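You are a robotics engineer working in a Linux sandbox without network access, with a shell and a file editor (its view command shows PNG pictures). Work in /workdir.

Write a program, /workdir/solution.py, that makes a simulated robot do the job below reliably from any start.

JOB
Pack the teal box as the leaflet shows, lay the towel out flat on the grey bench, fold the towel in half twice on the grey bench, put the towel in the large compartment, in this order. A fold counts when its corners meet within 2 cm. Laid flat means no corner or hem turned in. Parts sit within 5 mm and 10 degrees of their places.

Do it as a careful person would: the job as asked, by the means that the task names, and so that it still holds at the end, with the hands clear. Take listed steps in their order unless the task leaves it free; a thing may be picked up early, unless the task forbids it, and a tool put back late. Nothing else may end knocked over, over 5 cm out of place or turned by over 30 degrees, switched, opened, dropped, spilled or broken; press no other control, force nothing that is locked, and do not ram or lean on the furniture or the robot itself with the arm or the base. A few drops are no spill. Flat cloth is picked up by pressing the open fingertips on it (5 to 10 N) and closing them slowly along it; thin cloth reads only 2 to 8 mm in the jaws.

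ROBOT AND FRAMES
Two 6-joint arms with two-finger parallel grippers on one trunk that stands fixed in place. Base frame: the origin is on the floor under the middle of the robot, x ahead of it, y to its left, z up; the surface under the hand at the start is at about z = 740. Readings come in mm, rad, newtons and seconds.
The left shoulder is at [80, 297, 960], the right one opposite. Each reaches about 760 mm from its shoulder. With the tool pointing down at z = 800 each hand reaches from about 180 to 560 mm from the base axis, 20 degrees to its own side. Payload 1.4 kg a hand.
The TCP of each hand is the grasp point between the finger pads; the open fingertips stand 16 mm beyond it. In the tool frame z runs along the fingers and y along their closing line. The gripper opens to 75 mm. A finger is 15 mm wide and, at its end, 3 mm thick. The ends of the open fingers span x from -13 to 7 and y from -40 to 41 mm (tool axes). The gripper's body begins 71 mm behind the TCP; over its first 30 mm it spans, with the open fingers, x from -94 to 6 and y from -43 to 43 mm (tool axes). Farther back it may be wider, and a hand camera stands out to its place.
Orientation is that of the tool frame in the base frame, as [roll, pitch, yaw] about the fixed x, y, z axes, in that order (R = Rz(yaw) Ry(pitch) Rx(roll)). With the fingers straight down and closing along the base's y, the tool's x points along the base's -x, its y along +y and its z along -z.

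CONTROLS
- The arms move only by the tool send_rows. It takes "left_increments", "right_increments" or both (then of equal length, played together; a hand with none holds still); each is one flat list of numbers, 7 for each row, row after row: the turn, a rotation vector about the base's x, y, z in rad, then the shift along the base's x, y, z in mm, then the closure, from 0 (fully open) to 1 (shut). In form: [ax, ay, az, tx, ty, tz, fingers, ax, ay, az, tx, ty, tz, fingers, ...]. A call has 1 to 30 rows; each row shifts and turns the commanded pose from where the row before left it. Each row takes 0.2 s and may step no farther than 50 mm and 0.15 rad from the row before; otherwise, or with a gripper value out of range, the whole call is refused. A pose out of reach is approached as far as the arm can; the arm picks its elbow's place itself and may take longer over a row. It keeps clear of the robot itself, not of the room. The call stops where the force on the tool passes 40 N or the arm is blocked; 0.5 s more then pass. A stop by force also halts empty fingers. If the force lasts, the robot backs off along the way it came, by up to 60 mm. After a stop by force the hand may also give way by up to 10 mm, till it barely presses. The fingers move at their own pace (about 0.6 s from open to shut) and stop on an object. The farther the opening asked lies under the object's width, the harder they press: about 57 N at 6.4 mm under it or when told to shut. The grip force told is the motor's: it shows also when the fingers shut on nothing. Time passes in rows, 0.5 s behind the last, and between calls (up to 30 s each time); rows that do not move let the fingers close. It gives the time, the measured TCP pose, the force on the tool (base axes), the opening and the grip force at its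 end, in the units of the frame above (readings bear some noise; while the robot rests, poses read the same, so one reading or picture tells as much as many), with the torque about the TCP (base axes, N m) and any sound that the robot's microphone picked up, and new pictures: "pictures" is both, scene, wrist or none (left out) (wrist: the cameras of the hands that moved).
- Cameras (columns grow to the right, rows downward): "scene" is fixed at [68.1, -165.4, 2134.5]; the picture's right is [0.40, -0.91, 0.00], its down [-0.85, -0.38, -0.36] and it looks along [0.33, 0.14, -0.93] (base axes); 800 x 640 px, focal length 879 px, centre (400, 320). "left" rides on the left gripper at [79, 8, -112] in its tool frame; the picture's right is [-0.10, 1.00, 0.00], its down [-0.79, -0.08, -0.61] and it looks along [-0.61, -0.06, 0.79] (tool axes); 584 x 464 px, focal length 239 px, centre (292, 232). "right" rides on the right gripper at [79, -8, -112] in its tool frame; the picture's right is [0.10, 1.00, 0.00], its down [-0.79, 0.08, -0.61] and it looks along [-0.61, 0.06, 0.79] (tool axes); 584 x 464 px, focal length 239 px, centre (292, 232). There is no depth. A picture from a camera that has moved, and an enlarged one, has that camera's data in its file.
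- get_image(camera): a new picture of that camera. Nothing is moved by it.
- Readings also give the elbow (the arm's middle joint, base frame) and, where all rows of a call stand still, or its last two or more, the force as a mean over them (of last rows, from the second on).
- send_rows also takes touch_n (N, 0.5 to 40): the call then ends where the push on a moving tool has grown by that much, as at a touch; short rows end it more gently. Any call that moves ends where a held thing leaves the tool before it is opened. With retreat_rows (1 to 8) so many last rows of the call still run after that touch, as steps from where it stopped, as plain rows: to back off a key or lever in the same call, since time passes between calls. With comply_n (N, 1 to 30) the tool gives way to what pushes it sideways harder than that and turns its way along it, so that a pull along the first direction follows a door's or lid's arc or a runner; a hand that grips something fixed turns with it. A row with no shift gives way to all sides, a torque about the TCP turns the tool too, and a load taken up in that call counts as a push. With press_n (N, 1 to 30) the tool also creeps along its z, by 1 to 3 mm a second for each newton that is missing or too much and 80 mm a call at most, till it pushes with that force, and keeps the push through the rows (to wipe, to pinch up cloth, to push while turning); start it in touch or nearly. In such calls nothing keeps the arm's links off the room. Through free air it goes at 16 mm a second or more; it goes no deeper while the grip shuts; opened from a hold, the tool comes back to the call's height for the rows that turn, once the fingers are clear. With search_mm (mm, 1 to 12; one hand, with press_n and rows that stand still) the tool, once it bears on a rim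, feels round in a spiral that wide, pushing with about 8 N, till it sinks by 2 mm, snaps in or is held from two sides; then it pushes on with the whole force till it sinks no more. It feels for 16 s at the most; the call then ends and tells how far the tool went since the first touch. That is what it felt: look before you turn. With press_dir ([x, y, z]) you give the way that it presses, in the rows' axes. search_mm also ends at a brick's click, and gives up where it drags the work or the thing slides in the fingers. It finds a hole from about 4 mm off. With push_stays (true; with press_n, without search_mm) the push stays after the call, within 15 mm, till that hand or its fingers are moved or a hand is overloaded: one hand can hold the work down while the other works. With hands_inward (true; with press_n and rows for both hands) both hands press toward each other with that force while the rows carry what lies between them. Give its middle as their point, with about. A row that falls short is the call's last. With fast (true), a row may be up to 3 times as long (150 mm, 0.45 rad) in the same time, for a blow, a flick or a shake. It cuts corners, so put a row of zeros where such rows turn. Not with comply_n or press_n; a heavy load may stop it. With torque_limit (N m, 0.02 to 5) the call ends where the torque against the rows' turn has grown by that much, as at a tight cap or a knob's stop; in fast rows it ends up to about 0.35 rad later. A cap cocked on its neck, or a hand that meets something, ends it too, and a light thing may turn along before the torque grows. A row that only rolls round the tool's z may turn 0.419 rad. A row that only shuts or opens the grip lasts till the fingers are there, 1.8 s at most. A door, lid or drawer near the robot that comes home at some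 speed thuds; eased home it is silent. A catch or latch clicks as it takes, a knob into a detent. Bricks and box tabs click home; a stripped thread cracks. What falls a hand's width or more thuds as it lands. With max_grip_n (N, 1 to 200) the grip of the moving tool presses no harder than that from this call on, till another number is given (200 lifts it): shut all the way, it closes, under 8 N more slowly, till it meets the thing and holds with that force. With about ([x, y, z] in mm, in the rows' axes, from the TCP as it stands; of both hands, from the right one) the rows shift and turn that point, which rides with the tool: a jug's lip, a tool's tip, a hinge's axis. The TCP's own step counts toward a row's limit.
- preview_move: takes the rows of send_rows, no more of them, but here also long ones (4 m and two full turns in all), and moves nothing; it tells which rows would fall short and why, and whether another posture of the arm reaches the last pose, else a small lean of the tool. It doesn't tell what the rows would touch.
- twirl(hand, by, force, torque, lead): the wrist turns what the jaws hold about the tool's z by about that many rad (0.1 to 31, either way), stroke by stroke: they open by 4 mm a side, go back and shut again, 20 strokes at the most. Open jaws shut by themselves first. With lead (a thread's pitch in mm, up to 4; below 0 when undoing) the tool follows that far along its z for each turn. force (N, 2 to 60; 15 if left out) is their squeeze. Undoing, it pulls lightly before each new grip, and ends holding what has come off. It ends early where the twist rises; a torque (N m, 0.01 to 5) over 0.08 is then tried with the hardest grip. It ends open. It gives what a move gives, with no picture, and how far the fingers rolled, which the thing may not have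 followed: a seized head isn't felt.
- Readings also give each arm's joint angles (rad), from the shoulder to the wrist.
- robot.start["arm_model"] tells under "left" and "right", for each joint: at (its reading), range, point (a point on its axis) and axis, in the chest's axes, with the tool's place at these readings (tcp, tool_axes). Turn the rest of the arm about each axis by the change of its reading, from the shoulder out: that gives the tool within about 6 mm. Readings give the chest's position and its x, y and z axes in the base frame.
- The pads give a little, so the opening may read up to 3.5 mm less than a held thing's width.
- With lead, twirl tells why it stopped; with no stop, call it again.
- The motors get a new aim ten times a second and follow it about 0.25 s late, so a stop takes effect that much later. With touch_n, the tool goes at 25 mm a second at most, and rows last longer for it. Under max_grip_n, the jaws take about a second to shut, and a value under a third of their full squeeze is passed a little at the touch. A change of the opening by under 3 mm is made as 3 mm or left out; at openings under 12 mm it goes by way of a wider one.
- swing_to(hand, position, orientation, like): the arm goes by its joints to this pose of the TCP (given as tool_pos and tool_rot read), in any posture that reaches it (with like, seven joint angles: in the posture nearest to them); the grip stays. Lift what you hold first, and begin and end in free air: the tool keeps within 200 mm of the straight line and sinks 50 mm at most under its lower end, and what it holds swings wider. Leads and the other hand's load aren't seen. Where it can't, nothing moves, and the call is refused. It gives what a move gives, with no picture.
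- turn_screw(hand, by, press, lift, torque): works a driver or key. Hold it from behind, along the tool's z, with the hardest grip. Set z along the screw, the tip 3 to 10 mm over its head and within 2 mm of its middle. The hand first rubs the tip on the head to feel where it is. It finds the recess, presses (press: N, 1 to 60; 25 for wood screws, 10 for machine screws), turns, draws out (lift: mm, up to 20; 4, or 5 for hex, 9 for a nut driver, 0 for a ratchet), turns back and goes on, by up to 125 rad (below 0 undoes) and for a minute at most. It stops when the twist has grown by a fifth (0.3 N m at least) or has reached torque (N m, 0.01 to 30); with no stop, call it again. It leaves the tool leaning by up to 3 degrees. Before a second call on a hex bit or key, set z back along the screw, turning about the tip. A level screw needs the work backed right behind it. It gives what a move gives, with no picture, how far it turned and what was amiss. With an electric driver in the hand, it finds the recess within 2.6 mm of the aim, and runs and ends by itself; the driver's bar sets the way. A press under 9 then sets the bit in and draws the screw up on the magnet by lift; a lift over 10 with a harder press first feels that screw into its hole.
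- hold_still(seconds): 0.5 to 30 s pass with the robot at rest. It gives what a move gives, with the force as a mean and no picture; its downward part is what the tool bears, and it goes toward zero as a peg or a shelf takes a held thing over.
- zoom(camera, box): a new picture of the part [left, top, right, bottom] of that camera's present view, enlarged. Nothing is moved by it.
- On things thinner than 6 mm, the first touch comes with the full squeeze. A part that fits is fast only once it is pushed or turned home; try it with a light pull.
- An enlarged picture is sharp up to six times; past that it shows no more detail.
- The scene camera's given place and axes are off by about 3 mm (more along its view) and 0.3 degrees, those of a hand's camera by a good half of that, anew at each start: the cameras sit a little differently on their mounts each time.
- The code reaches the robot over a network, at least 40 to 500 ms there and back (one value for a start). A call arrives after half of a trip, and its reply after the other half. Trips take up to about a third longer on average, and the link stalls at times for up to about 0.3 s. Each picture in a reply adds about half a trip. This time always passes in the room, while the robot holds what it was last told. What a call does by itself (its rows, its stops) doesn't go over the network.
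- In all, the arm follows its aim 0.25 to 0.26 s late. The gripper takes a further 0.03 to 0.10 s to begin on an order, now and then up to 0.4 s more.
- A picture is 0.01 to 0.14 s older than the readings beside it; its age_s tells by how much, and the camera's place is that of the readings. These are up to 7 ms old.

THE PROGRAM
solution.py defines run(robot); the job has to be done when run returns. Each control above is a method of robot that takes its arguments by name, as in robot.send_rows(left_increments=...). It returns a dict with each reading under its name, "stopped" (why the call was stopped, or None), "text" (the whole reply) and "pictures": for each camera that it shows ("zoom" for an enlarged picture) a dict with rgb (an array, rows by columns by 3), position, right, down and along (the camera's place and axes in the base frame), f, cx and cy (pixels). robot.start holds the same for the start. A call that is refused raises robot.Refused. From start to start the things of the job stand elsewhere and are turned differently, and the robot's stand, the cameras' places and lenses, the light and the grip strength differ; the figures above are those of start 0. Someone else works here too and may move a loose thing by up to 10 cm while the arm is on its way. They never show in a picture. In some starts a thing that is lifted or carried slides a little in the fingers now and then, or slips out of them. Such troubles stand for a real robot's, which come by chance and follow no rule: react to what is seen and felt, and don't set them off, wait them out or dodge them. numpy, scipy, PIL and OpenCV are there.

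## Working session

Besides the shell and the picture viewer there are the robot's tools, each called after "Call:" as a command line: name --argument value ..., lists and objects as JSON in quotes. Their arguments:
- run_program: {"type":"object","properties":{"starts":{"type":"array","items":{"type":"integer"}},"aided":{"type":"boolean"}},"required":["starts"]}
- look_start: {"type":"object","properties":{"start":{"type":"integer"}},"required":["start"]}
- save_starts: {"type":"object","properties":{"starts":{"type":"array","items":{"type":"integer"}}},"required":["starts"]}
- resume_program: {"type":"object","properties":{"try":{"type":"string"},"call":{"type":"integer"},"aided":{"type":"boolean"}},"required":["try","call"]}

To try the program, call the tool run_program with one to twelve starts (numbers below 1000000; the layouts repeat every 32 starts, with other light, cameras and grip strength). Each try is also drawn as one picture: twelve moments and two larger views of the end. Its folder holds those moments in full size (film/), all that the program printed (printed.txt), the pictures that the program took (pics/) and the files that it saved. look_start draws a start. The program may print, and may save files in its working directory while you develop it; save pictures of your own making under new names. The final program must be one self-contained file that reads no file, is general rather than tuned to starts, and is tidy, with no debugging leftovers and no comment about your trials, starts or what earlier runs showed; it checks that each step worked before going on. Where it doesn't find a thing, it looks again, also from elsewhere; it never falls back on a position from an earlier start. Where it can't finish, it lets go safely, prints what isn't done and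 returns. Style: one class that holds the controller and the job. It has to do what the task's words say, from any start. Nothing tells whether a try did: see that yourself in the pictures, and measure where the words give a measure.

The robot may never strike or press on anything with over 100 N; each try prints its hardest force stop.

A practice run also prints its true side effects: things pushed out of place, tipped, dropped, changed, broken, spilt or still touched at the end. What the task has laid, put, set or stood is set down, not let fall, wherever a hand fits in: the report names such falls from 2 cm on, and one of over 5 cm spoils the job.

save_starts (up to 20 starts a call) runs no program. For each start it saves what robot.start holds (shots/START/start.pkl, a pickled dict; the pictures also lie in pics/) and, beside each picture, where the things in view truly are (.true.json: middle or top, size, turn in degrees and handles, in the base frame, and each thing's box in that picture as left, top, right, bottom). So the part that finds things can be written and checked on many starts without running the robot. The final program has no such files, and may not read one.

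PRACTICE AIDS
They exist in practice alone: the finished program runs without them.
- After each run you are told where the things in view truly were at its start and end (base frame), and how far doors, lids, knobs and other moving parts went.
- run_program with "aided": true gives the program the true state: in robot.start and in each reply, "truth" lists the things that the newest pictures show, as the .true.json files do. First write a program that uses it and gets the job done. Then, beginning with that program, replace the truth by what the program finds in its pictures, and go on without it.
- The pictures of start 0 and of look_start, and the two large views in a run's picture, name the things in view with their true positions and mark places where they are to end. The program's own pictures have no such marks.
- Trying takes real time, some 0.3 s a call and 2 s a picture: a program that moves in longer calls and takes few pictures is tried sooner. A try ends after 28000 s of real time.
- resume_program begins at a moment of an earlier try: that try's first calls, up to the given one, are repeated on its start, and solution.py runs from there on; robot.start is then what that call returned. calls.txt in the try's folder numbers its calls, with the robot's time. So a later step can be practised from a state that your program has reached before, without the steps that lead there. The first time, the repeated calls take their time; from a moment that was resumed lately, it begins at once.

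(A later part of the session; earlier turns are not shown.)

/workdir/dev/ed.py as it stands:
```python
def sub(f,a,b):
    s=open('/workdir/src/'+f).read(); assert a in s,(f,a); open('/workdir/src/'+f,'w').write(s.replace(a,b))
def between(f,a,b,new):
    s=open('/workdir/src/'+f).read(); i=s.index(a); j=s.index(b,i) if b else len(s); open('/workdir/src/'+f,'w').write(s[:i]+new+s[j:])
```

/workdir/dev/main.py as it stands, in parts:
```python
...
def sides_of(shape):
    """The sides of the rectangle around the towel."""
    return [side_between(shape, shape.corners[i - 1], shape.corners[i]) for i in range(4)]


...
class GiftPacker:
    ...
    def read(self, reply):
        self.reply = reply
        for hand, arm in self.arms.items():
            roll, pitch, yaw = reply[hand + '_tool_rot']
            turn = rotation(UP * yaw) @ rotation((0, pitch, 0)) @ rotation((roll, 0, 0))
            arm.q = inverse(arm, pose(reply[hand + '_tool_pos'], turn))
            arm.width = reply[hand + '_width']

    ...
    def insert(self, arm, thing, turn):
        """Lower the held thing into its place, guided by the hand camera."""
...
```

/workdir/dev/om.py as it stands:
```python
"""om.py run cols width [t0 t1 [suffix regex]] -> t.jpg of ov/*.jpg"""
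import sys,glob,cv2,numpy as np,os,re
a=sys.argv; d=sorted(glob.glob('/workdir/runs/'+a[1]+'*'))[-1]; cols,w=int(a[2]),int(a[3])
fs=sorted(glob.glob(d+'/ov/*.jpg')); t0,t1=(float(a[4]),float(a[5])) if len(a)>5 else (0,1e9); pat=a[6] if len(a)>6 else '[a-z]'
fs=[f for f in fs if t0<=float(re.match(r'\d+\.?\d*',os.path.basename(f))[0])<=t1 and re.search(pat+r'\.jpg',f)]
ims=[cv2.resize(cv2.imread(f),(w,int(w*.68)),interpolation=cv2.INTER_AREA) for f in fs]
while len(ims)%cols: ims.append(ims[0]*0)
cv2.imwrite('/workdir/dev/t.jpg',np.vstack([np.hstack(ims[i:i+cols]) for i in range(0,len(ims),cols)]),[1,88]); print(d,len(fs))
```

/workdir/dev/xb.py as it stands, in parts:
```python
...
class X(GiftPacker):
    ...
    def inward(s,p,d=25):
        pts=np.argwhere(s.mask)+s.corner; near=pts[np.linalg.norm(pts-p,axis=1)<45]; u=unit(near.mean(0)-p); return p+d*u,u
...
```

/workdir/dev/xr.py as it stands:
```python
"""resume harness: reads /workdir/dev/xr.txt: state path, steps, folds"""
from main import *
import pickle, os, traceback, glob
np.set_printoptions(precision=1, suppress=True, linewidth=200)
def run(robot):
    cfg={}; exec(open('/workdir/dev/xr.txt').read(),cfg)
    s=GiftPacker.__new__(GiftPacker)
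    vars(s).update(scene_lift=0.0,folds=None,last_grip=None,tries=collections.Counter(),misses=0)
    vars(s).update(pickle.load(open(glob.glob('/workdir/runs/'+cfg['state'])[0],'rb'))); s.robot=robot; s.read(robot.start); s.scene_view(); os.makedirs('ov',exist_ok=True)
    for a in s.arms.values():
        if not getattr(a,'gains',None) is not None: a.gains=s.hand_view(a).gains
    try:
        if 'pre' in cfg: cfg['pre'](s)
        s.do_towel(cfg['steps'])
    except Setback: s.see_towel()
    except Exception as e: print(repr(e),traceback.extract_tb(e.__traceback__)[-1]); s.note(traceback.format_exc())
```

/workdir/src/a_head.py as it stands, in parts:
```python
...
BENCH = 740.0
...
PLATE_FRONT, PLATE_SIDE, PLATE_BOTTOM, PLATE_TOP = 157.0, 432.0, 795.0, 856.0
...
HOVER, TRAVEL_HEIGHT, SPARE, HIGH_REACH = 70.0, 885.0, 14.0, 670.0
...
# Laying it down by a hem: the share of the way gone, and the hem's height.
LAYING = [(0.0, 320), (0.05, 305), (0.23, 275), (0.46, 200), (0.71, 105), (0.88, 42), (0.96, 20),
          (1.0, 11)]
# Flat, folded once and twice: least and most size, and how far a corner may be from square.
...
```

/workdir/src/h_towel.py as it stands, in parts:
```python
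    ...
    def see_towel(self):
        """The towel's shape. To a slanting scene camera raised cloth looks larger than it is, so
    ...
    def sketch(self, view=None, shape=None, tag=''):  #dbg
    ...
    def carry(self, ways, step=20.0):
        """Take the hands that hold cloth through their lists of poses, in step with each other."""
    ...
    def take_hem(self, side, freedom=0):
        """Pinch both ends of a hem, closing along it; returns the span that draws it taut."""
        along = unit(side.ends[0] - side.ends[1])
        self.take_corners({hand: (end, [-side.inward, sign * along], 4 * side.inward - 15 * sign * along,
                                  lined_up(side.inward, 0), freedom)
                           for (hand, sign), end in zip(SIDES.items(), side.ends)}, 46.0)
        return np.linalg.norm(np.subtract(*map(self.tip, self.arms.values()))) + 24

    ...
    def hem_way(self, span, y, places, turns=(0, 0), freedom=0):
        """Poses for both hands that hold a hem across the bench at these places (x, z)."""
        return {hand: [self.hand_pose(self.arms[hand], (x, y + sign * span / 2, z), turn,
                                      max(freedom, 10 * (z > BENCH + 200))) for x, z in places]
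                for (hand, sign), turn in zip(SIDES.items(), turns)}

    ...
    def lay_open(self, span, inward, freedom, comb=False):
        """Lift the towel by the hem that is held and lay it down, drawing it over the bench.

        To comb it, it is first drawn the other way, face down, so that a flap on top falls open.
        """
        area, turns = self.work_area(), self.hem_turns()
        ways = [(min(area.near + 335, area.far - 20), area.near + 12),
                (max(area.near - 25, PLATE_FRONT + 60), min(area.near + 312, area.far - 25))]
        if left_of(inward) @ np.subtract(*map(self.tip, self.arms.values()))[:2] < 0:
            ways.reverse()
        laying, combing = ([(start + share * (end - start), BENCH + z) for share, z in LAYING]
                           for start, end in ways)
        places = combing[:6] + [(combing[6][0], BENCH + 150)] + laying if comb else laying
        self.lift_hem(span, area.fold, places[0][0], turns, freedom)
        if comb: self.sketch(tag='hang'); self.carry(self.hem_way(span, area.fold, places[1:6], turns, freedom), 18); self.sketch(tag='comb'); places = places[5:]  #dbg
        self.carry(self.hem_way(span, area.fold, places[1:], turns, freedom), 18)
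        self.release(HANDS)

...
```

View /workdir/start0/pics/000_scene.png

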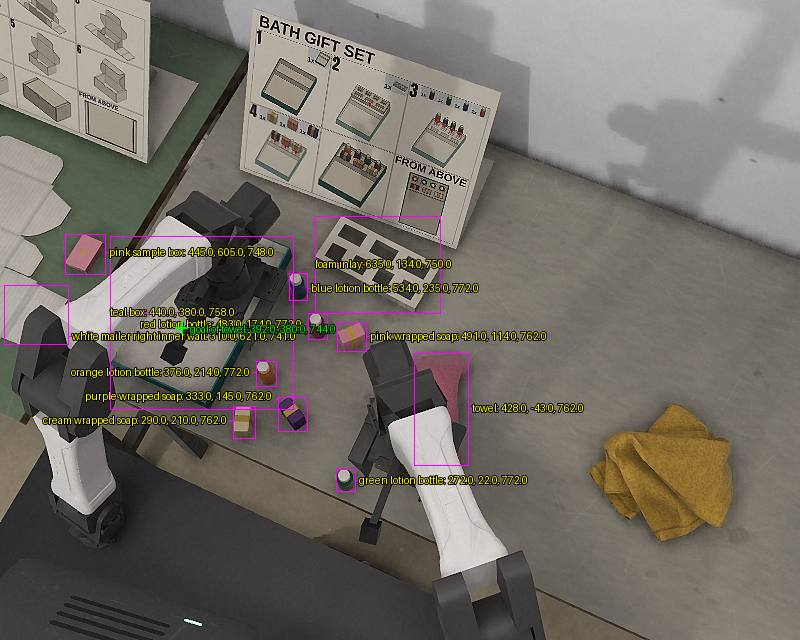

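```bash
cd /workdir; python - <<'E'
import sys; sys.path.insert(0,'dev')
from ed import *
sub('a_head.py','''LAYING = [(0.0, 320), (0.05, 305), (0.23, 275), (0.46, 200), (0.71, 105), (0.88, 42), (0.96, 20),
          (1.0, 11)]''','''LAYING = [(0.0, 320), (0.02, 295), (0.1, 262), (0.2, 228), (0.4, 165), (0.63, 95), (0.8, 45),
          (0.9, 22), (1.0, 11)]''')
sub('h_towel.py','''        ways = [(min(area.near + 335, area.far - 20), area.near + 12),
                (max(area.near - 25, PLATE_FRONT + 60), min(area.near + 312, area.far - 25))]
''','''        nearest = max(area.near - 45, PLATE_FRONT + 60)
        ways = [(min(area.far - 5, HIGH_REACH), area.near + 12), (nearest, min(nearest + 360, area.far - 5))]
''')
sub('h_towel.py','''        places = combing[:6] + [(combing[6][0], BENCH + 150)] + laying if comb else laying''','''        places = combing[:7] + [(combing[8][0], BENCH + 150)] + laying if comb else laying''')
sub('h_towel.py','''        if comb: self.sketch(tag='hang'); self.carry(self.hem_way(span, area.fold, places[1:6], turns, freedom), 18); self.sketch(tag='comb'); places = places[5:]  #dbg
''','''        while getattr(self, 'stepwise', 0) and len(places) > 2: self.sketch(tag='way'); self.carry(self.hem_way(span, area.fold, places[1:2], turns, freedom), 18); places = places[1:]  #dbg
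''')
E
cat > dev/xr.txt <<'E'
state='042_start0/st_773.pkl'; steps=0
def pre(s):
    import main as m
    s.stepwise=1
    for w in (1,-1):
        sh=s.see_towel()
        side=max(m.sides_of(sh),key=lambda d:w*d.inward[0])
        s.lay_open(s.take_hem(side,20),side.inward,20)
E
./mk.sh xr; cat mk.sh; python dev/dry.py 2>&1 | tail -20
```

```text
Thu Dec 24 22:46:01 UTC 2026
#!/bin/bash
printf 'import sys\nsys.path.insert(0,"/workdir/dev")\nfrom %s import run\n' $1 > /workdir/solution.py; date
490 280 dragR 12/0/0 | dragL 10/0/3 | diag 9/0/35 | tri 11/0/30 | tri2 10/25/25 | open 11/0/0 | openfar 10/30/35 | openside 10/0/0 | f1 11/0/0 | f2 8/31/31 | stow 10/14/18
490 480 dragR 10/0/0 | dragL 10/0/0 | diag 9/0/30 | tri 11/0/25 | tri2 11/25/25 | open 10/0/0 | openfar 10/30/35 | openside 11/0/0 | f1 11/0/0 | f2 8/36/36 | stow 9/14/14
440 380 dragR 11/0/0 | dragL 11/0/0 | diag 9/0/15 | tri 9/0/10 | tri2 11/15/15 | open 11/0/0 | openfar 9/20/25 | openside 10/0/0 | f1 11/0/0 | f2 10/26/26 | stow 12/11/13
390 280 dragR 13/0/0 | dragL 10/0/0 | diag 9/5/5 | tri 10/5/5 | tri2 11/0/5 | open 10/15/15 | openfar 10/10/15 | openside 11/15/15 | f1 11/15/15 | f2 10/26/26 | stow 12/11/13
390 480 dragR 10/0/0 | dragL 11/0/0 | diag 11/0/0 | tri 11/5/5 | tri2 11/0/5 | open 11/15/15 | openfar 11/10/15 | openside 12/15/15 | f1 11/15/15 | f2 9/31/31 | stow 12/10/8
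340 380 dragR 12/0/0 | dragL 11/0/0 | diag 11/0/0 | tri 11/5/5 | tri2 11/0/5 | open 11/15/15 | openfar 10/10/15 | openside 11/15/15 | f1 11/15/15 | f2 10/26/26 | stow 12/11/13
340 430 dragR 12/0/0 | dragL 11/0/0 | diag 11/0/0 | tri 11/5/5 | tri2 11/0/5 | open 11/15/15 | openfar 10/10/15 | openside 11/15/15 | f1 11/15/15 | f2 10/26/26 | stow 12/11/13
```

Call:
resume_program --try "042_start0" --call 378 --aided true

```text
start 0: the program ran to its end; ended at 878 s after 35 calls; force stops 0; side effects: none; picture: runs/043_start0/film.png
truly, at the start (base frame, mm): foam inlay middle [635.0, 134.0, 750.0], turned 85.0 degrees; orange lotion bottle middle [376.0, 214.0, 772.0], turned 136.0 degrees; blue lotion bottle middle [534.0, 235.0, 772.0], turned -24.0 degrees; green lotion bottle middle [272.0, 22.0, 772.0], turned -104.0 degrees; red lotion bottle middle [483.0, 174.0, 772.0], turned 137.0 degrees; purple wrapped soap middle [333.0, 145.0, 762.0], turned 62.0 degrees; pink wrapped soap middle [491.0, 114.0, 762.0], turned 138.0 degrees; cream wrapped soap middle [290.0, 210.0, 762.0], turned 22.0 degrees; towel middle [428.0, -43.0, 762.0], its own corners [[413.0, 33.0, 766.0], [473.0, -33.0, 743.0], [455.0, 34.0, 743.0], [333.0, -156.0, 744.0]], 27% lying open; grey bench top [595.0, -230.0, 740.0], turned -90.0 degrees; large compartment top [392.0, 380.0, 744.0], turned -90.0 degrees; teal box middle [440.0, 380.0, 758.0], turned -90.0 degrees; pink sample box middle [445.0, 605.0, 748.0], turned 0.0 degrees; white mailer right inner wall middle [310.0, 621.0, 741.0], turned to 0.0 degrees (shut 90.0, open 0.0)
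truly, at the end (base frame, mm): foam inlay middle [538.0, 378.0, 754.0], turned -90.0 degrees; orange lotion bottle middle [559.0, 448.0, 776.0], turned 106.0 degrees; blue lotion bottle middle [560.0, 402.0, 776.0], turned -8.0 degrees; green lotion bottle middle [558.0, 354.0, 776.0], turned 15.0 degrees; red lotion bottle middle [558.0, 308.0, 776.0], turned -177.0 degrees; purple wrapped soap middle [516.0, 441.0, 766.0], turned 90.0 degrees; pink wrapped soap middle [517.0, 378.0, 766.0], turned 90.0 degrees; cream wrapped soap middle [516.0, 315.0, 766.0], turned 90.0 degrees; towel middle [425.0, -45.0, 743.0], its own corners [[282.0, -198.0, 743.0], [276.0, 99.0, 743.0], [569.0, 99.0, 751.0], [576.0, -188.0, 744.0]], 100% lying open; grey bench top [595.0, -230.0, 740.0], turned -90.0 degrees; large compartment top [390.0, 379.0, 744.0], turned -90.0 degrees; white mailer right inner wall middle [310.0, 621.0, 741.0], turned to 0.0 degrees (shut 90.0, open 0.0); white mailer right wall top middle [310.0, 655.0, 741.0], turned to 0.0 degrees (shut 90.0, open 0.0); white mailer right outer wall middle [310.0, 690.0, 741.0], turned to -0.0 degrees (shut 90.0, open 0.0); white mailer right back ear middle [396.0, 700.0, 741.0], turned to 0.0 degrees (shut 90.0, open 0.0); pink sample box middle [445.0, 605.0, 748.0], turned 0.0 degrees
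truly, parts that move: white mailer right inner wall turns from 90 (shut) to 0 (open) degrees: 0 at the start, 0 to 0 on the way, 0 at the end; white mailer right front ear turns from 90 (shut) to 0 (open) degrees: -0 at the start, -0 to -0 on the way, -0 at the end; white mailer right wall top turns from 90 (shut) to 0 (open) degrees: 0 at the start, 0 to 0 on the way, 0 at the end; white mailer right outer wall turns from 90 (shut) to 0 (open) degrees: -0 at the start, -0 to -0 on the way, -0 at the end; white mailer front wall turns from 90 (shut) to 0 (open) degrees: 0 at the start, 0 to 0 on the way, 0 at the end; white mailer right back ear turns from 90 (shut) to 0 (open) degrees: 0 at the start, 0 to 0 on the way, 0 at the end
```

```bash
cd /workdir; grep -E "carried|TOWEL|SHAPE|SETB" runs/043_start0/log.txt | cut -c1-170; python dev/om.py 043 5 380 0 9999 t
```

```text
773 SHAPE 0.81 [253. 301.] D382 [19, 19, 8, 4] 189
773 TOWEL [[274, -184, 743], [273, 91, 746], [521, 109, 748], [523, -186, 743]] 0.82 772.0
807 carried [ 591.6   61.8 1059.1   -3.7  -12.1   -0.9    5.9] [ 589.8 -164.7 1049.7   -5.5    9.1  -10.3    3.8]
814 carried [276.   62.9 752.6   3.7 -11.    1.6   5.9] [ 271.9 -165.5  750.    -0.3    8.3   -1.     3.8]
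822 SHAPE 0.84 [265. 303.] D388 [19, 19, 13, 8] 198
822 TOWEL [[272, -182, 744], [265, 88, 743], [519, 119, 747], [538, -175, 743]] 0.86 769.0
861 carried [ 236.6   69.  1064.8    1.3  -13.3    4.8    2.4] [ 236.5 -170.4 1066.9    1.2   12.     6.9    3.1]
868 carried [566.5  71.1 749.   -5.8 -11.2  -2.    2.1] [ 568.  -171.1  749.4   -4.3   11.3   -1.6    3.1]
878 SHAPE 0.98 [299. 301.] D414 [9, 6, 5, 9] 210
878 TOWEL [[282, -198, 743], [276, 99, 743], [569, 99, 751], [576, -188, 744]] 1.0 751.0
/workdir/runs/043_start0 3
```

View /workdir/dev/t.jpg

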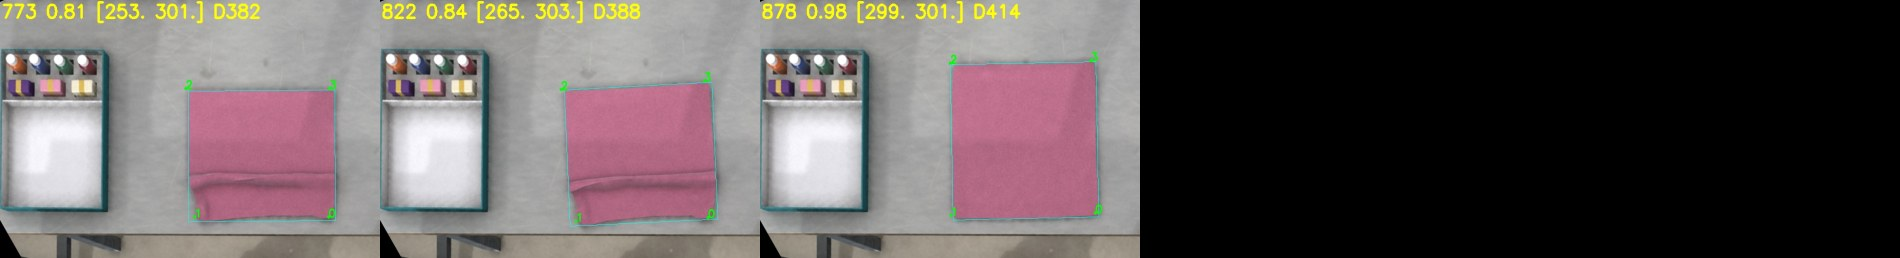

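```bash
cd /workdir; cat build.sh; printf '#!/bin/bash\n/workdir/build.sh\nprintf '"'"'import sys\\nsys.path.insert(0,"/workdir/dev")\\nfrom %%s import run\\n'"'"' $1 > /workdir/solution.py; date\n' > mk.sh; cat mk.sh; ./mk.sh xr; cat solution.py; python dev/dry.py 2>&1 | tail -20
```

```text
#!/bin/bash
cd /workdir/src; cat [a-z]_*.py > /workdir/dev/main.py
#!/bin/bash
/workdir/build.sh
printf 'import sys\nsys.path.insert(0,"/workdir/dev")\nfrom %s import run\n' $1 > /workdir/solution.py; date
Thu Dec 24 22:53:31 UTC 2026
import sys
sys.path.insert(0,"/workdir/dev")
from xr import run
490 280 dragR 12/0/0 | dragL 10/0/3 | diag 9/0/35 | tri 11/0/30 | tri2 10/25/25 | open 10/0/0 | openfar 9/30/35 | openside 11/0/0 | f1 11/0/0 | f2 8/31/31 | stow 10/14/18
490 480 dragR 10/0/0 | dragL 10/0/0 | diag 9/0/30 | tri 10/0/25 | tri2 10/25/25 | open 11/0/0 | openfar 9/30/35 | openside 10/0/0 | f1 11/0/0 | f2 8/36/36 | stow 9/14/14
440 380 dragR 11/0/0 | dragL 11/0/0 | diag 9/0/15 | tri 9/0/10 | tri2 11/15/15 | open 11/0/0 | openfar 9/20/25 | openside 11/0/0 | f1 11/0/0 | f2 10/26/26 | stow 12/11/13
390 280 dragR 13/0/0 | dragL 10/0/0 | diag 9/5/5 | tri 10/5/5 | tri2 11/0/5 | open 11/15/15 | openfar 9/10/25 | openside 10/15/15 | f1 11/15/15 | f2 10/26/26 | stow 12/11/13
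390 480 dragR 10/0/0 | dragL 11/0/0 | diag 11/0/0 | tri 11/5/5 | tri2 11/0/5 | open 11/15/15 | openfar 10/10/25 | openside 11/15/15 | f1 11/15/15 | f2 9/31/31 | stow 12/10/8
340 380 dragR 12/0/0 | dragL 11/0/0 | diag 11/0/0 | tri 11/5/5 | tri2 11/0/5 | open 10/15/15 | openfar 10/10/20 | openside 11/15/15 | f1 11/15/15 | f2 10/26/26 | stow 12/11/13
340 430 dragR 12/0/0 | dragL 11/0/0 | diag 11/0/0 | tri 11/5/5 | tri2 11/0/5 | open 10/15/15 | openfar 10/10/20 | openside 11/15/15 | f1 11/15/15 | f2 10/26/26 | stow 12/11/13
```

Call:
resume_program --try "042_start0" --call 378 --aided true

```text
start 0: the program ran to its end; ended at 898 s after 63 calls; force stops 0; side effects: none; picture: runs/044_start0/film.png
truly, at the start (base frame, mm): foam inlay middle [635.0, 134.0, 750.0], turned 85.0 degrees; orange lotion bottle middle [376.0, 214.0, 772.0], turned 136.0 degrees; blue lotion bottle middle [534.0, 235.0, 772.0], turned -24.0 degrees; green lotion bottle middle [272.0, 22.0, 772.0], turned -104.0 degrees; red lotion bottle middle [483.0, 174.0, 772.0], turned 137.0 degrees; purple wrapped soap middle [333.0, 145.0, 762.0], turned 62.0 degrees; pink wrapped soap middle [491.0, 114.0, 762.0], turned 138.0 degrees; cream wrapped soap middle [290.0, 210.0, 762.0], turned 22.0 degrees; towel middle [428.0, -43.0, 762.0], its own corners [[413.0, 33.0, 766.0], [473.0, -33.0, 743.0], [455.0, 34.0, 743.0], [333.0, -156.0, 744.0]], 27% lying open; grey bench top [595.0, -230.0, 740.0], turned -90.0 degrees; large compartment top [392.0, 380.0, 744.0], turned -90.0 degrees; teal box middle [440.0, 380.0, 758.0], turned -90.0 degrees; pink sample box middle [445.0, 605.0, 748.0], turned 0.0 degrees; white mailer right inner wall middle [310.0, 621.0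, 741.0], turned to 0.0 degrees (shut 90.0, open 0.0)
truly, at the end (base frame, mm): foam inlay middle [538.0, 378.0, 754.0], turned -90.0 degrees; orange lotion bottle middle [559.0, 448.0, 776.0], turned 106.0 degrees; blue lotion bottle middle [560.0, 402.0, 776.0], turned -8.0 degrees; green lotion bottle middle [558.0, 354.0, 776.0], turned 15.0 degrees; red lotion bottle middle [558.0, 308.0, 776.0], turned -177.0 degrees; purple wrapped soap middle [516.0, 441.0, 766.0], turned 90.0 degrees; pink wrapped soap middle [517.0, 378.0, 766.0], turned 90.0 degrees; cream wrapped soap middle [516.0, 315.0, 766.0], turned 90.0 degrees; towel middle [437.0, -45.0, 743.0], its own corners [[293.0, -194.0, 743.0], [291.0, 100.0, 743.0], [583.0, 99.0, 753.0], [587.0, -192.0, 743.0]], 100% lying open; grey bench top [595.0, -230.0, 740.0], turned -90.0 degrees; large compartment top [390.0, 379.0, 744.0], turned -90.0 degrees; white mailer right inner wall middle [310.0, 621.0, 741.0], turned to 0.0 degrees (shut 90.0, open 0.0); white mailer right wall top middle [310.0, 655.0, 741.0], turned to 0.0 degrees (shut 90.0, open 0.0); white mailer right outer wall middle [310.0, 690.0, 741.0], turned to -0.0 degrees (shut 90.0, open 0.0); white mailer right back ear middle [396.0, 700.0, 741.0], turned to 0.0 degrees (shut 90.0, open 0.0); pink sample box middle [445.0, 605.0, 748.0], turned 0.0 degrees
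truly, parts that move: white mailer right inner wall turns from 90 (shut) to 0 (open) degrees: 0 at the start, 0 to 0 on the way, 0 at the end; white mailer right front ear turns from 90 (shut) to 0 (open) degrees: -0 at the start, -0 to -0 on the way, -0 at the end; white mailer right wall top turns from 90 (shut) to 0 (open) degrees: 0 at the start, 0 to 0 on the way, 0 at the end; white mailer right outer wall turns from 90 (shut) to 0 (open) degrees: -0 at the start, -0 to -0 on the way, -0 at the end; white mailer front wall turns from 90 (shut) to 0 (open) degrees: 0 at the start, 0 to 0 on the way, 0 at the end; white mailer right back ear turns from 90 (shut) to 0 (open) degrees: 0 at the start, 0 to 0 on the way, 0 at the end
```

```bash
cd /workdir; grep -E "carried|TOWEL|SHAPE|SETB" runs/044_start0/log.txt | cut -c1-170; python dev/om.py 044 5 380 0 9999 t
```

```text
773 SHAPE 0.81 [253. 301.] D382 [19, 19, 7, 4] 189
773 TOWEL [[274, -184, 743], [273, 91, 746], [521, 109, 748], [523, -186, 743]] 0.82 772.0
808 carried [ 640.9   64.6 1060.7   -4.4   -9.2    0.7    3.8] [ 640.4 -164.6 1054.7   -4.9    9.1   -5.3    3.8]
808 TOWEL [[640, -156, 1051], [639, 74, 1056], [692, 100, 846], [667, -184, 830]] 0.14 1089.0
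810 carried [ 638.6   65.9 1026.4    0.8   -7.8   -8.6    3.8] [ 634.4 -167.6 1029.9   -3.5    6.1   -5.1    3.8]
810 TOWEL [[633, -159, 1026], [636, 75, 1021], [698, 94, 812], [663, -192, 803]] 0.15 1057.0
812 carried [ 608.9   66.5 1002.9    0.9   -7.2    0.9    3.8] [ 606.4 -167.1 1002.    -1.6    6.6    0.     3.8]
812 TOWEL [[605, -159, 999], [606, 75, 999], [669, 102, 788], [645, -184, 771]] 0.16 1030.0
813 carried [570.9  66.5 971.4   0.2  -7.3   3.4   3.8] [ 571.  -161.8  972.5    0.3   11.9    4.5    3.8]
813 TOWEL [[568, -153, 970], [568, 77, 968], [621, 98, 750], [598, -186, 743]] 0.16 997.0
816 carried [496.   64.1 907.1  -0.1  -9.6   2.1   3.8] [ 496.3 -164.9  906.6    0.2    8.9    1.6    3.8]
816 TOWEL [[495, -157, 906], [494, 73, 906], [593, 111, 748], [598, -186, 743]] 0.32 928.0
818 carried [409.9  63.3 837.8  -0.4 -10.4   2.8   3.8] [ 409.3 -165.6  830.5   -1.     8.1   -4.5    3.8]
818 TOWEL [[409, -158, 831], [411, 71, 838], [593, 111, 748], [598, -186, 743]] 0.61 852.0
821 carried [345.2  64.2 781.6  -1.7  -9.5  -3.4   3.8] [ 346.8 -165.6  781.1   -0.1    8.1   -3.9    3.8]
821 TOWEL [[348, -158, 781], [346, 71, 782], [593, 111, 748], [598, -186, 743]] 0.81 797.0
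822 carried [312.6  64.5 760.9   3.   -9.2  -1.1   3.8] [ 311.5 -167.1  761.2    2.     6.7   -0.8    3.8]
824 carried [273.8  64.7 752.4   1.5  -9.    1.4   3.8] [ 271.6 -165.   751.8   -0.7    8.7    0.8    3.8]
833 SHAPE 0.94 [297. 299.] D407 [13, 13, 10, 9] 212
833 TOWEL [[277, -182, 743], [274, 93, 743], [556, 115, 748], [571, -182, 743]] 0.96 755.0
872 carried [ 216.3   68.1 1064.7   -0.7  -15.4    4.7    2.1] [ 216.8 -169.9 1065.7   -0.2   13.7    5.7    3.1]
872 TOWEL [[199, -197, 797], [219, 90, 785], [204, 83, 1075], [221, -164, 1063]] 0.14 1076.0
874 carried [ 225.7   69.9 1034.2    1.5  -13.7   -0.8    2.1] [ 224.7 -170.9 1033.1    0.5   12.6   -1.9    3.1]
874 TOWEL [[198, -198, 769], [227, 90, 756], [214, 80, 1046], [229, -164, 1029]] 0.14 1046.0
876 carried [ 252.8   71.3 1000.3   -0.2  -12.2   -1.7    2.1] [ 249.2 -173.8  998.4   -3.8    9.7   -3.6    3.1]
876 TOWEL [[229, -199, 739], [242, 90, 726], [243, 78, 1015], [254, -166, 995]] 0.17 1015.0
877 carried [287.8  72.9 967.8  -1.2 -10.7  -0.2   2.1] [ 288.2 -172.5  964.9   -0.8   11.    -3.1    3.1]
877 TOWEL [[240, -199, 711], [239, 92, 698], [282, 80, 984], [294, -164, 962]] 0.2 984.0
880 carried [362.4  72.3 905.3   1.4 -11.2   0.3   2.1] [ 362.1 -173.2  903.4    1.1   10.3   -1.6    3.1]
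880 TOWEL [[239, -197, 678], [240, 94, 669], [357, 79, 922], [368, -165, 901]] 0.44 922.0
882 carried [446.2  73.1 837.    2.4 -10.4   2.    2.1] [ 443.2 -174.2  835.9   -0.6    9.4    0.9    3.1]
882 TOWEL [[233, -196, 696], [238, 94, 686], [441, 79, 854], [450, -165, 834]] 0.72 854.0
885 carried [506.5  71.5 789.1   1.5 -12.    4.1   2.1] [ 505.6 -174.   787.3    0.6    9.6    2.3    3.1]
885 TOWEL [[236, -200, 743], [226, 93, 739], [497, 78, 805], [512, -165, 786]] 0.94 805.0
887 carried [538.9  73.7 761.   -2.1  -9.8  -1.    2.1] [ 539.1 -172.7  760.9   -1.9   10.9   -1.1    3.1]
888 carried [578.1  72.  757.6   1.1 -11.5   6.6   2.1] [ 576.1 -174.4  755.2   -0.9    9.1    4.2    3.1]
898 SHAPE 0.98 [298. 302.] D414 [6, 6, 6, 6] 207
898 TOWEL [[293, -194, 743], [291, 100, 743], [583, 99, 753], [587, -192, 743]] 1.0 753.0
/workdir/runs/044_start0 17
```

View /workdir/dev/t.jpg

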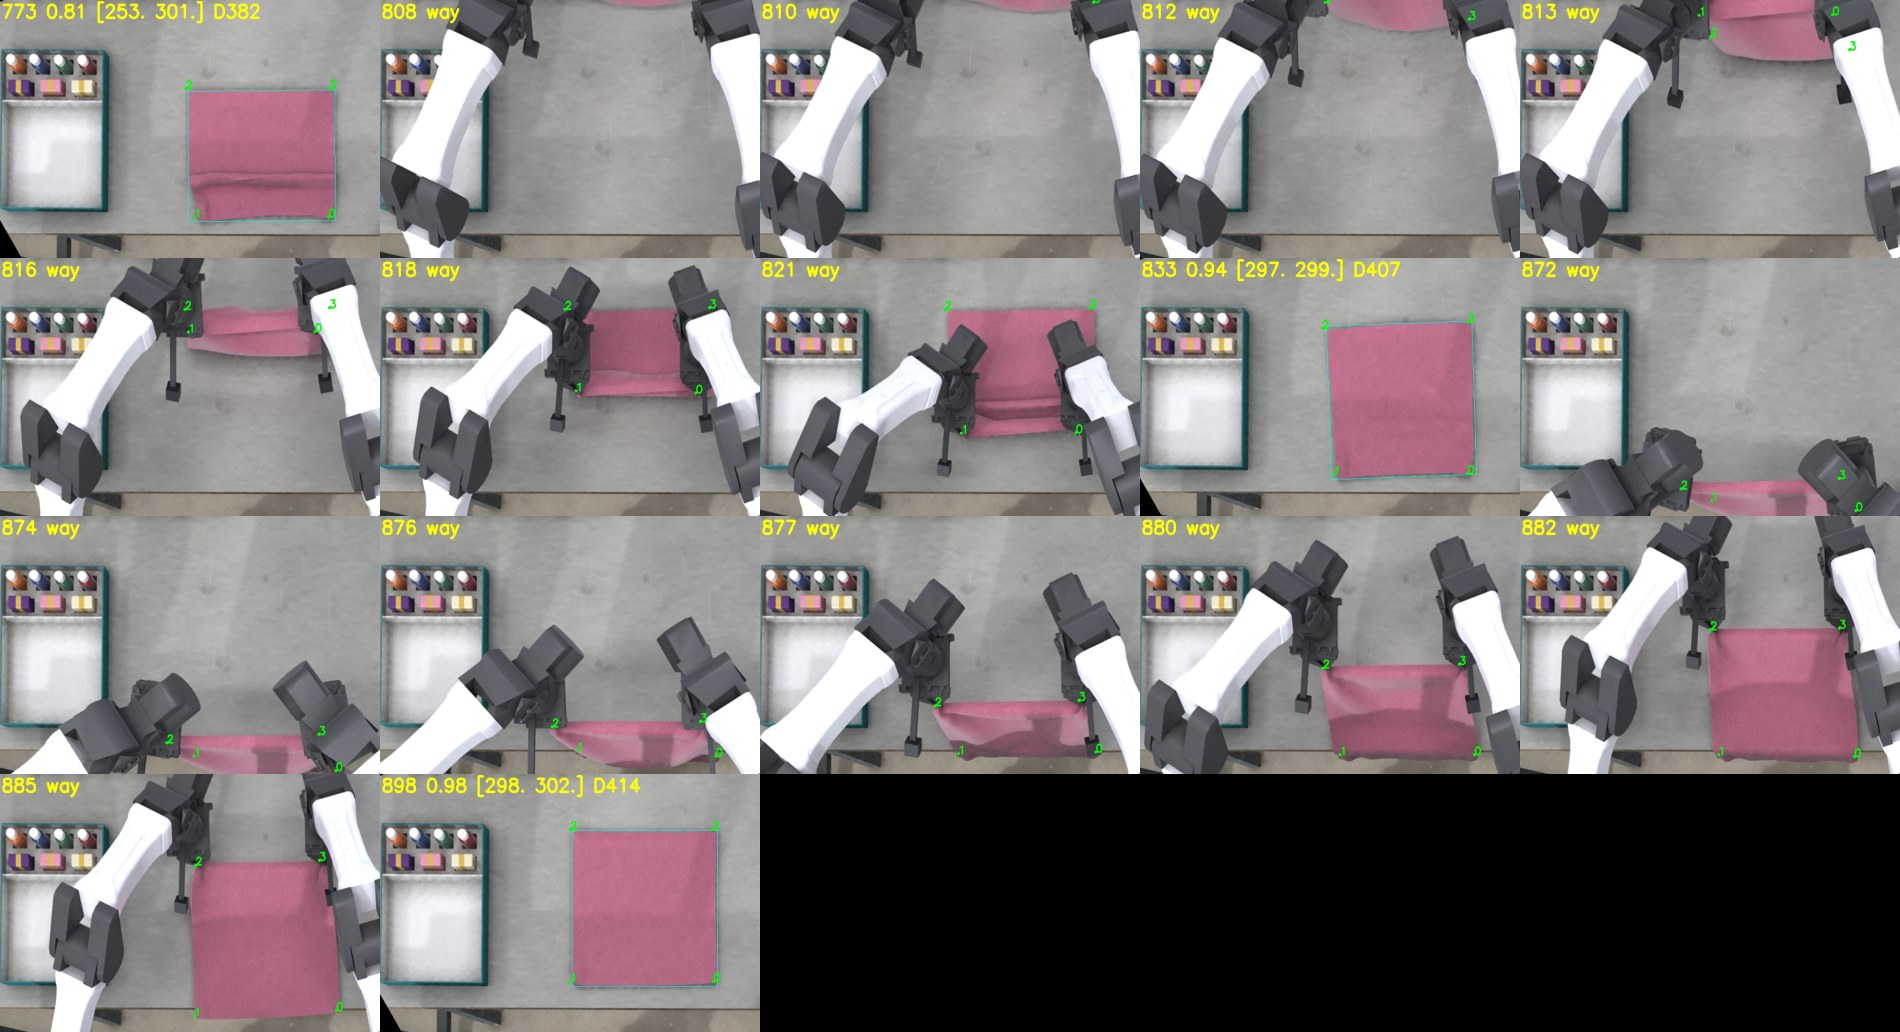

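```bash
cd /workdir; python - <<'E'
import glob,re,numpy as np
R=[]
for d in sorted(glob.glob('runs/*')):
    try: L=open(d+'/log.txt').read().split('\n')
    except: continue
    for i,l in enumerate(L):
        m=re.match(r'(\d+) SHAPE ([\d.]+) \[ ?(\d+)\. +(\d+)\.\] D(\d+) (\[.*\]) (\d+)',l)
        if not m or float(m[2])<.88: continue
        t=re.match(r'\d+ TOWEL (\[\[.*\]\]) ([\d.]+) ([\d.]+)',L[i+1])
        if not t: continue
        c=np.array(eval(t[1]),float); s=np.linalg.norm(c-np.roll(c,1,0),axis=1)
        R.append((float(m[2]),d[5:],m[1],m[3],m[4],m[5],max(eval(m[6])),t[2],t[3],s.round().astype(int).tolist(),int(np.linalg.norm(c[0]-c[2])),int(np.linalg.norm(c[1]-c[3]))))
for r in sorted(set(map(str,R))): print(r)
E
```

```text
(0.88, '036_start31', '2053', '276', '301', '403', 13, '0.9', '766.0', [290, 253, 283, 256], 392, 373)
(0.88, '036_start9', '1550', '290', '299', '406', 30, '0.93', '767.0', [296, 259, 286, 295], 388, 413)
(0.89, '036_start16', '1223', '282', '301', '397', 13, '0.9', '769.0', [281, 284, 261, 299], 396, 398)
(0.9, '036_start13', '1124', '292', '297', '390', 34, '0.91', '763.0', [219, 264, 274, 236], 335, 362)
(0.9, '036_start30', '1627', '297', '302', '407', 36, '0.94', '764.0', [288, 240, 286, 293], 369, 410)
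(0.9, '036_start30', '1720', '293', '299', '406', 18, '0.96', '766.0', [292, 270, 293, 289], 413, 396)
(0.91, '036_start13', '2542', '279', '304', '404', 13, '0.93', '767.0', [290, 243, 293, 266], 395, 378)
(0.91, '036_start13', '2592', '285', '303', '404', 19, '0.93', '771.0', [288, 255, 295, 273], 399, 387)
(0.91, '036_start9', '1597', '291', '297', '408', 14, '0.96', '757.0', [287, 288, 298, 287], 405, 414)
(0.92, '036_start13', '1811', '295', '302', '402', 18, '0.94', '764.0', [265, 294, 290, 286], 403, 398)
(0.92, '036_start13', '2642', '292', '301', '405', 26, '0.95', '772.0', [288, 259, 292, 272], 399, 387)
(0.92, '036_start27', '2189', '291', '304', '408', 24, '0.93', '769.0', [288, 297, 257, 289], 411, 388)
(0.93, '034_start0', '796', '292', '297', '405', 9, '0.97', '751.0', [281, 297, 285, 288], 405, 408)
(0.93, '036_start27', '2137', '298', '298', '407', 20, '0.97', '763.0', [277, 299, 295, 279], 400, 411)
(0.93, '041_start0', '796', '292', '297', '405', 9, '0.97', '751.0', [281, 297, 285, 288], 405, 408)
(0.94, '036_start13', '1177', '297', '298', '395', 30, '0.95', '764.0', [268, 262, 288, 244], 371, 379)
(0.94, '036_start13', '2692', '297', '299', '412', 32, '0.96', '772.0', [289, 258, 295, 294], 414, 387)
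(0.94, '036_start2', '824', '298', '299', '419', 13, '0.97', '754.0', [286, 284, 296, 295], 420, 399)
(0.94, '036_start30', '1678', '299', '301', '419', 29, '0.98', '754.0', [299, 295, 272, 293], 414, 404)
(0.94, '036_start31', '1780', '294', '300', '414', 12, '0.96', '767.0', [291, 296, 281, 278], 413, 396)
(0.94, '044_start0', '833', '297', '299', '407', 13, '0.96', '755.0', [294, 275, 283, 297], 407, 404)
(0.95, '036_start13', '1228', '298', '298', '409', 11, '0.98', '752.0', [288, 286, 297, 292], 411, 410)
(0.95, '036_start13', '1762', '297', '299', '409', 23, '0.97', '762.0', [260, 289, 290, 286], 388, 407)
(0.95, '036_start16', '1264', '296', '301', '415', 11, '0.98', '757.0', [287, 285, 292, 298], 414, 406)
(0.95, '036_start27', '2228', '298', '300', '415', 17, '0.98', '751.0', [285, 283, 295, 299], 418, 403)
(0.95, '036_start27', '878', '297', '300', '412', 7, '0.98', '751.0', [289, 292, 299, 290], 413, 413)
(0.95, '036_start31', '2475', '297', '305', '416', 20, '0.98', '754.0', [298, 293, 283, 284], 419, 399)
(0.97, '035_start0', '963', '298', '298', '413', 7, '1.0', '751.0', [297, 293, 289, 292], 414, 413)
(0.97, '036_start30', '1537', '301', '309', '426', 18, '0.99', '754.0', [298, 292, 284, 293], 414, 411)
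(0.98, '036_start27', '2275', '299', '302', '415', 7, '0.99', '749.0', [294, 299, 293, 291], 418, 413)
(0.98, '043_start0', '878', '299', '301', '414', 9, '1.0', '751.0', [294, 297, 293, 287], 413, 415)
(0.98, '044_start0', '898', '298', '302', '414', 6, '1.0', '753.0', [294, 294, 292, 291], 412, 415)
(0.99, '036_start13', '1866', '300', '302', '416', 6, '1.0', '758.0', [296, 288, 294, 299], 417, 413)
```

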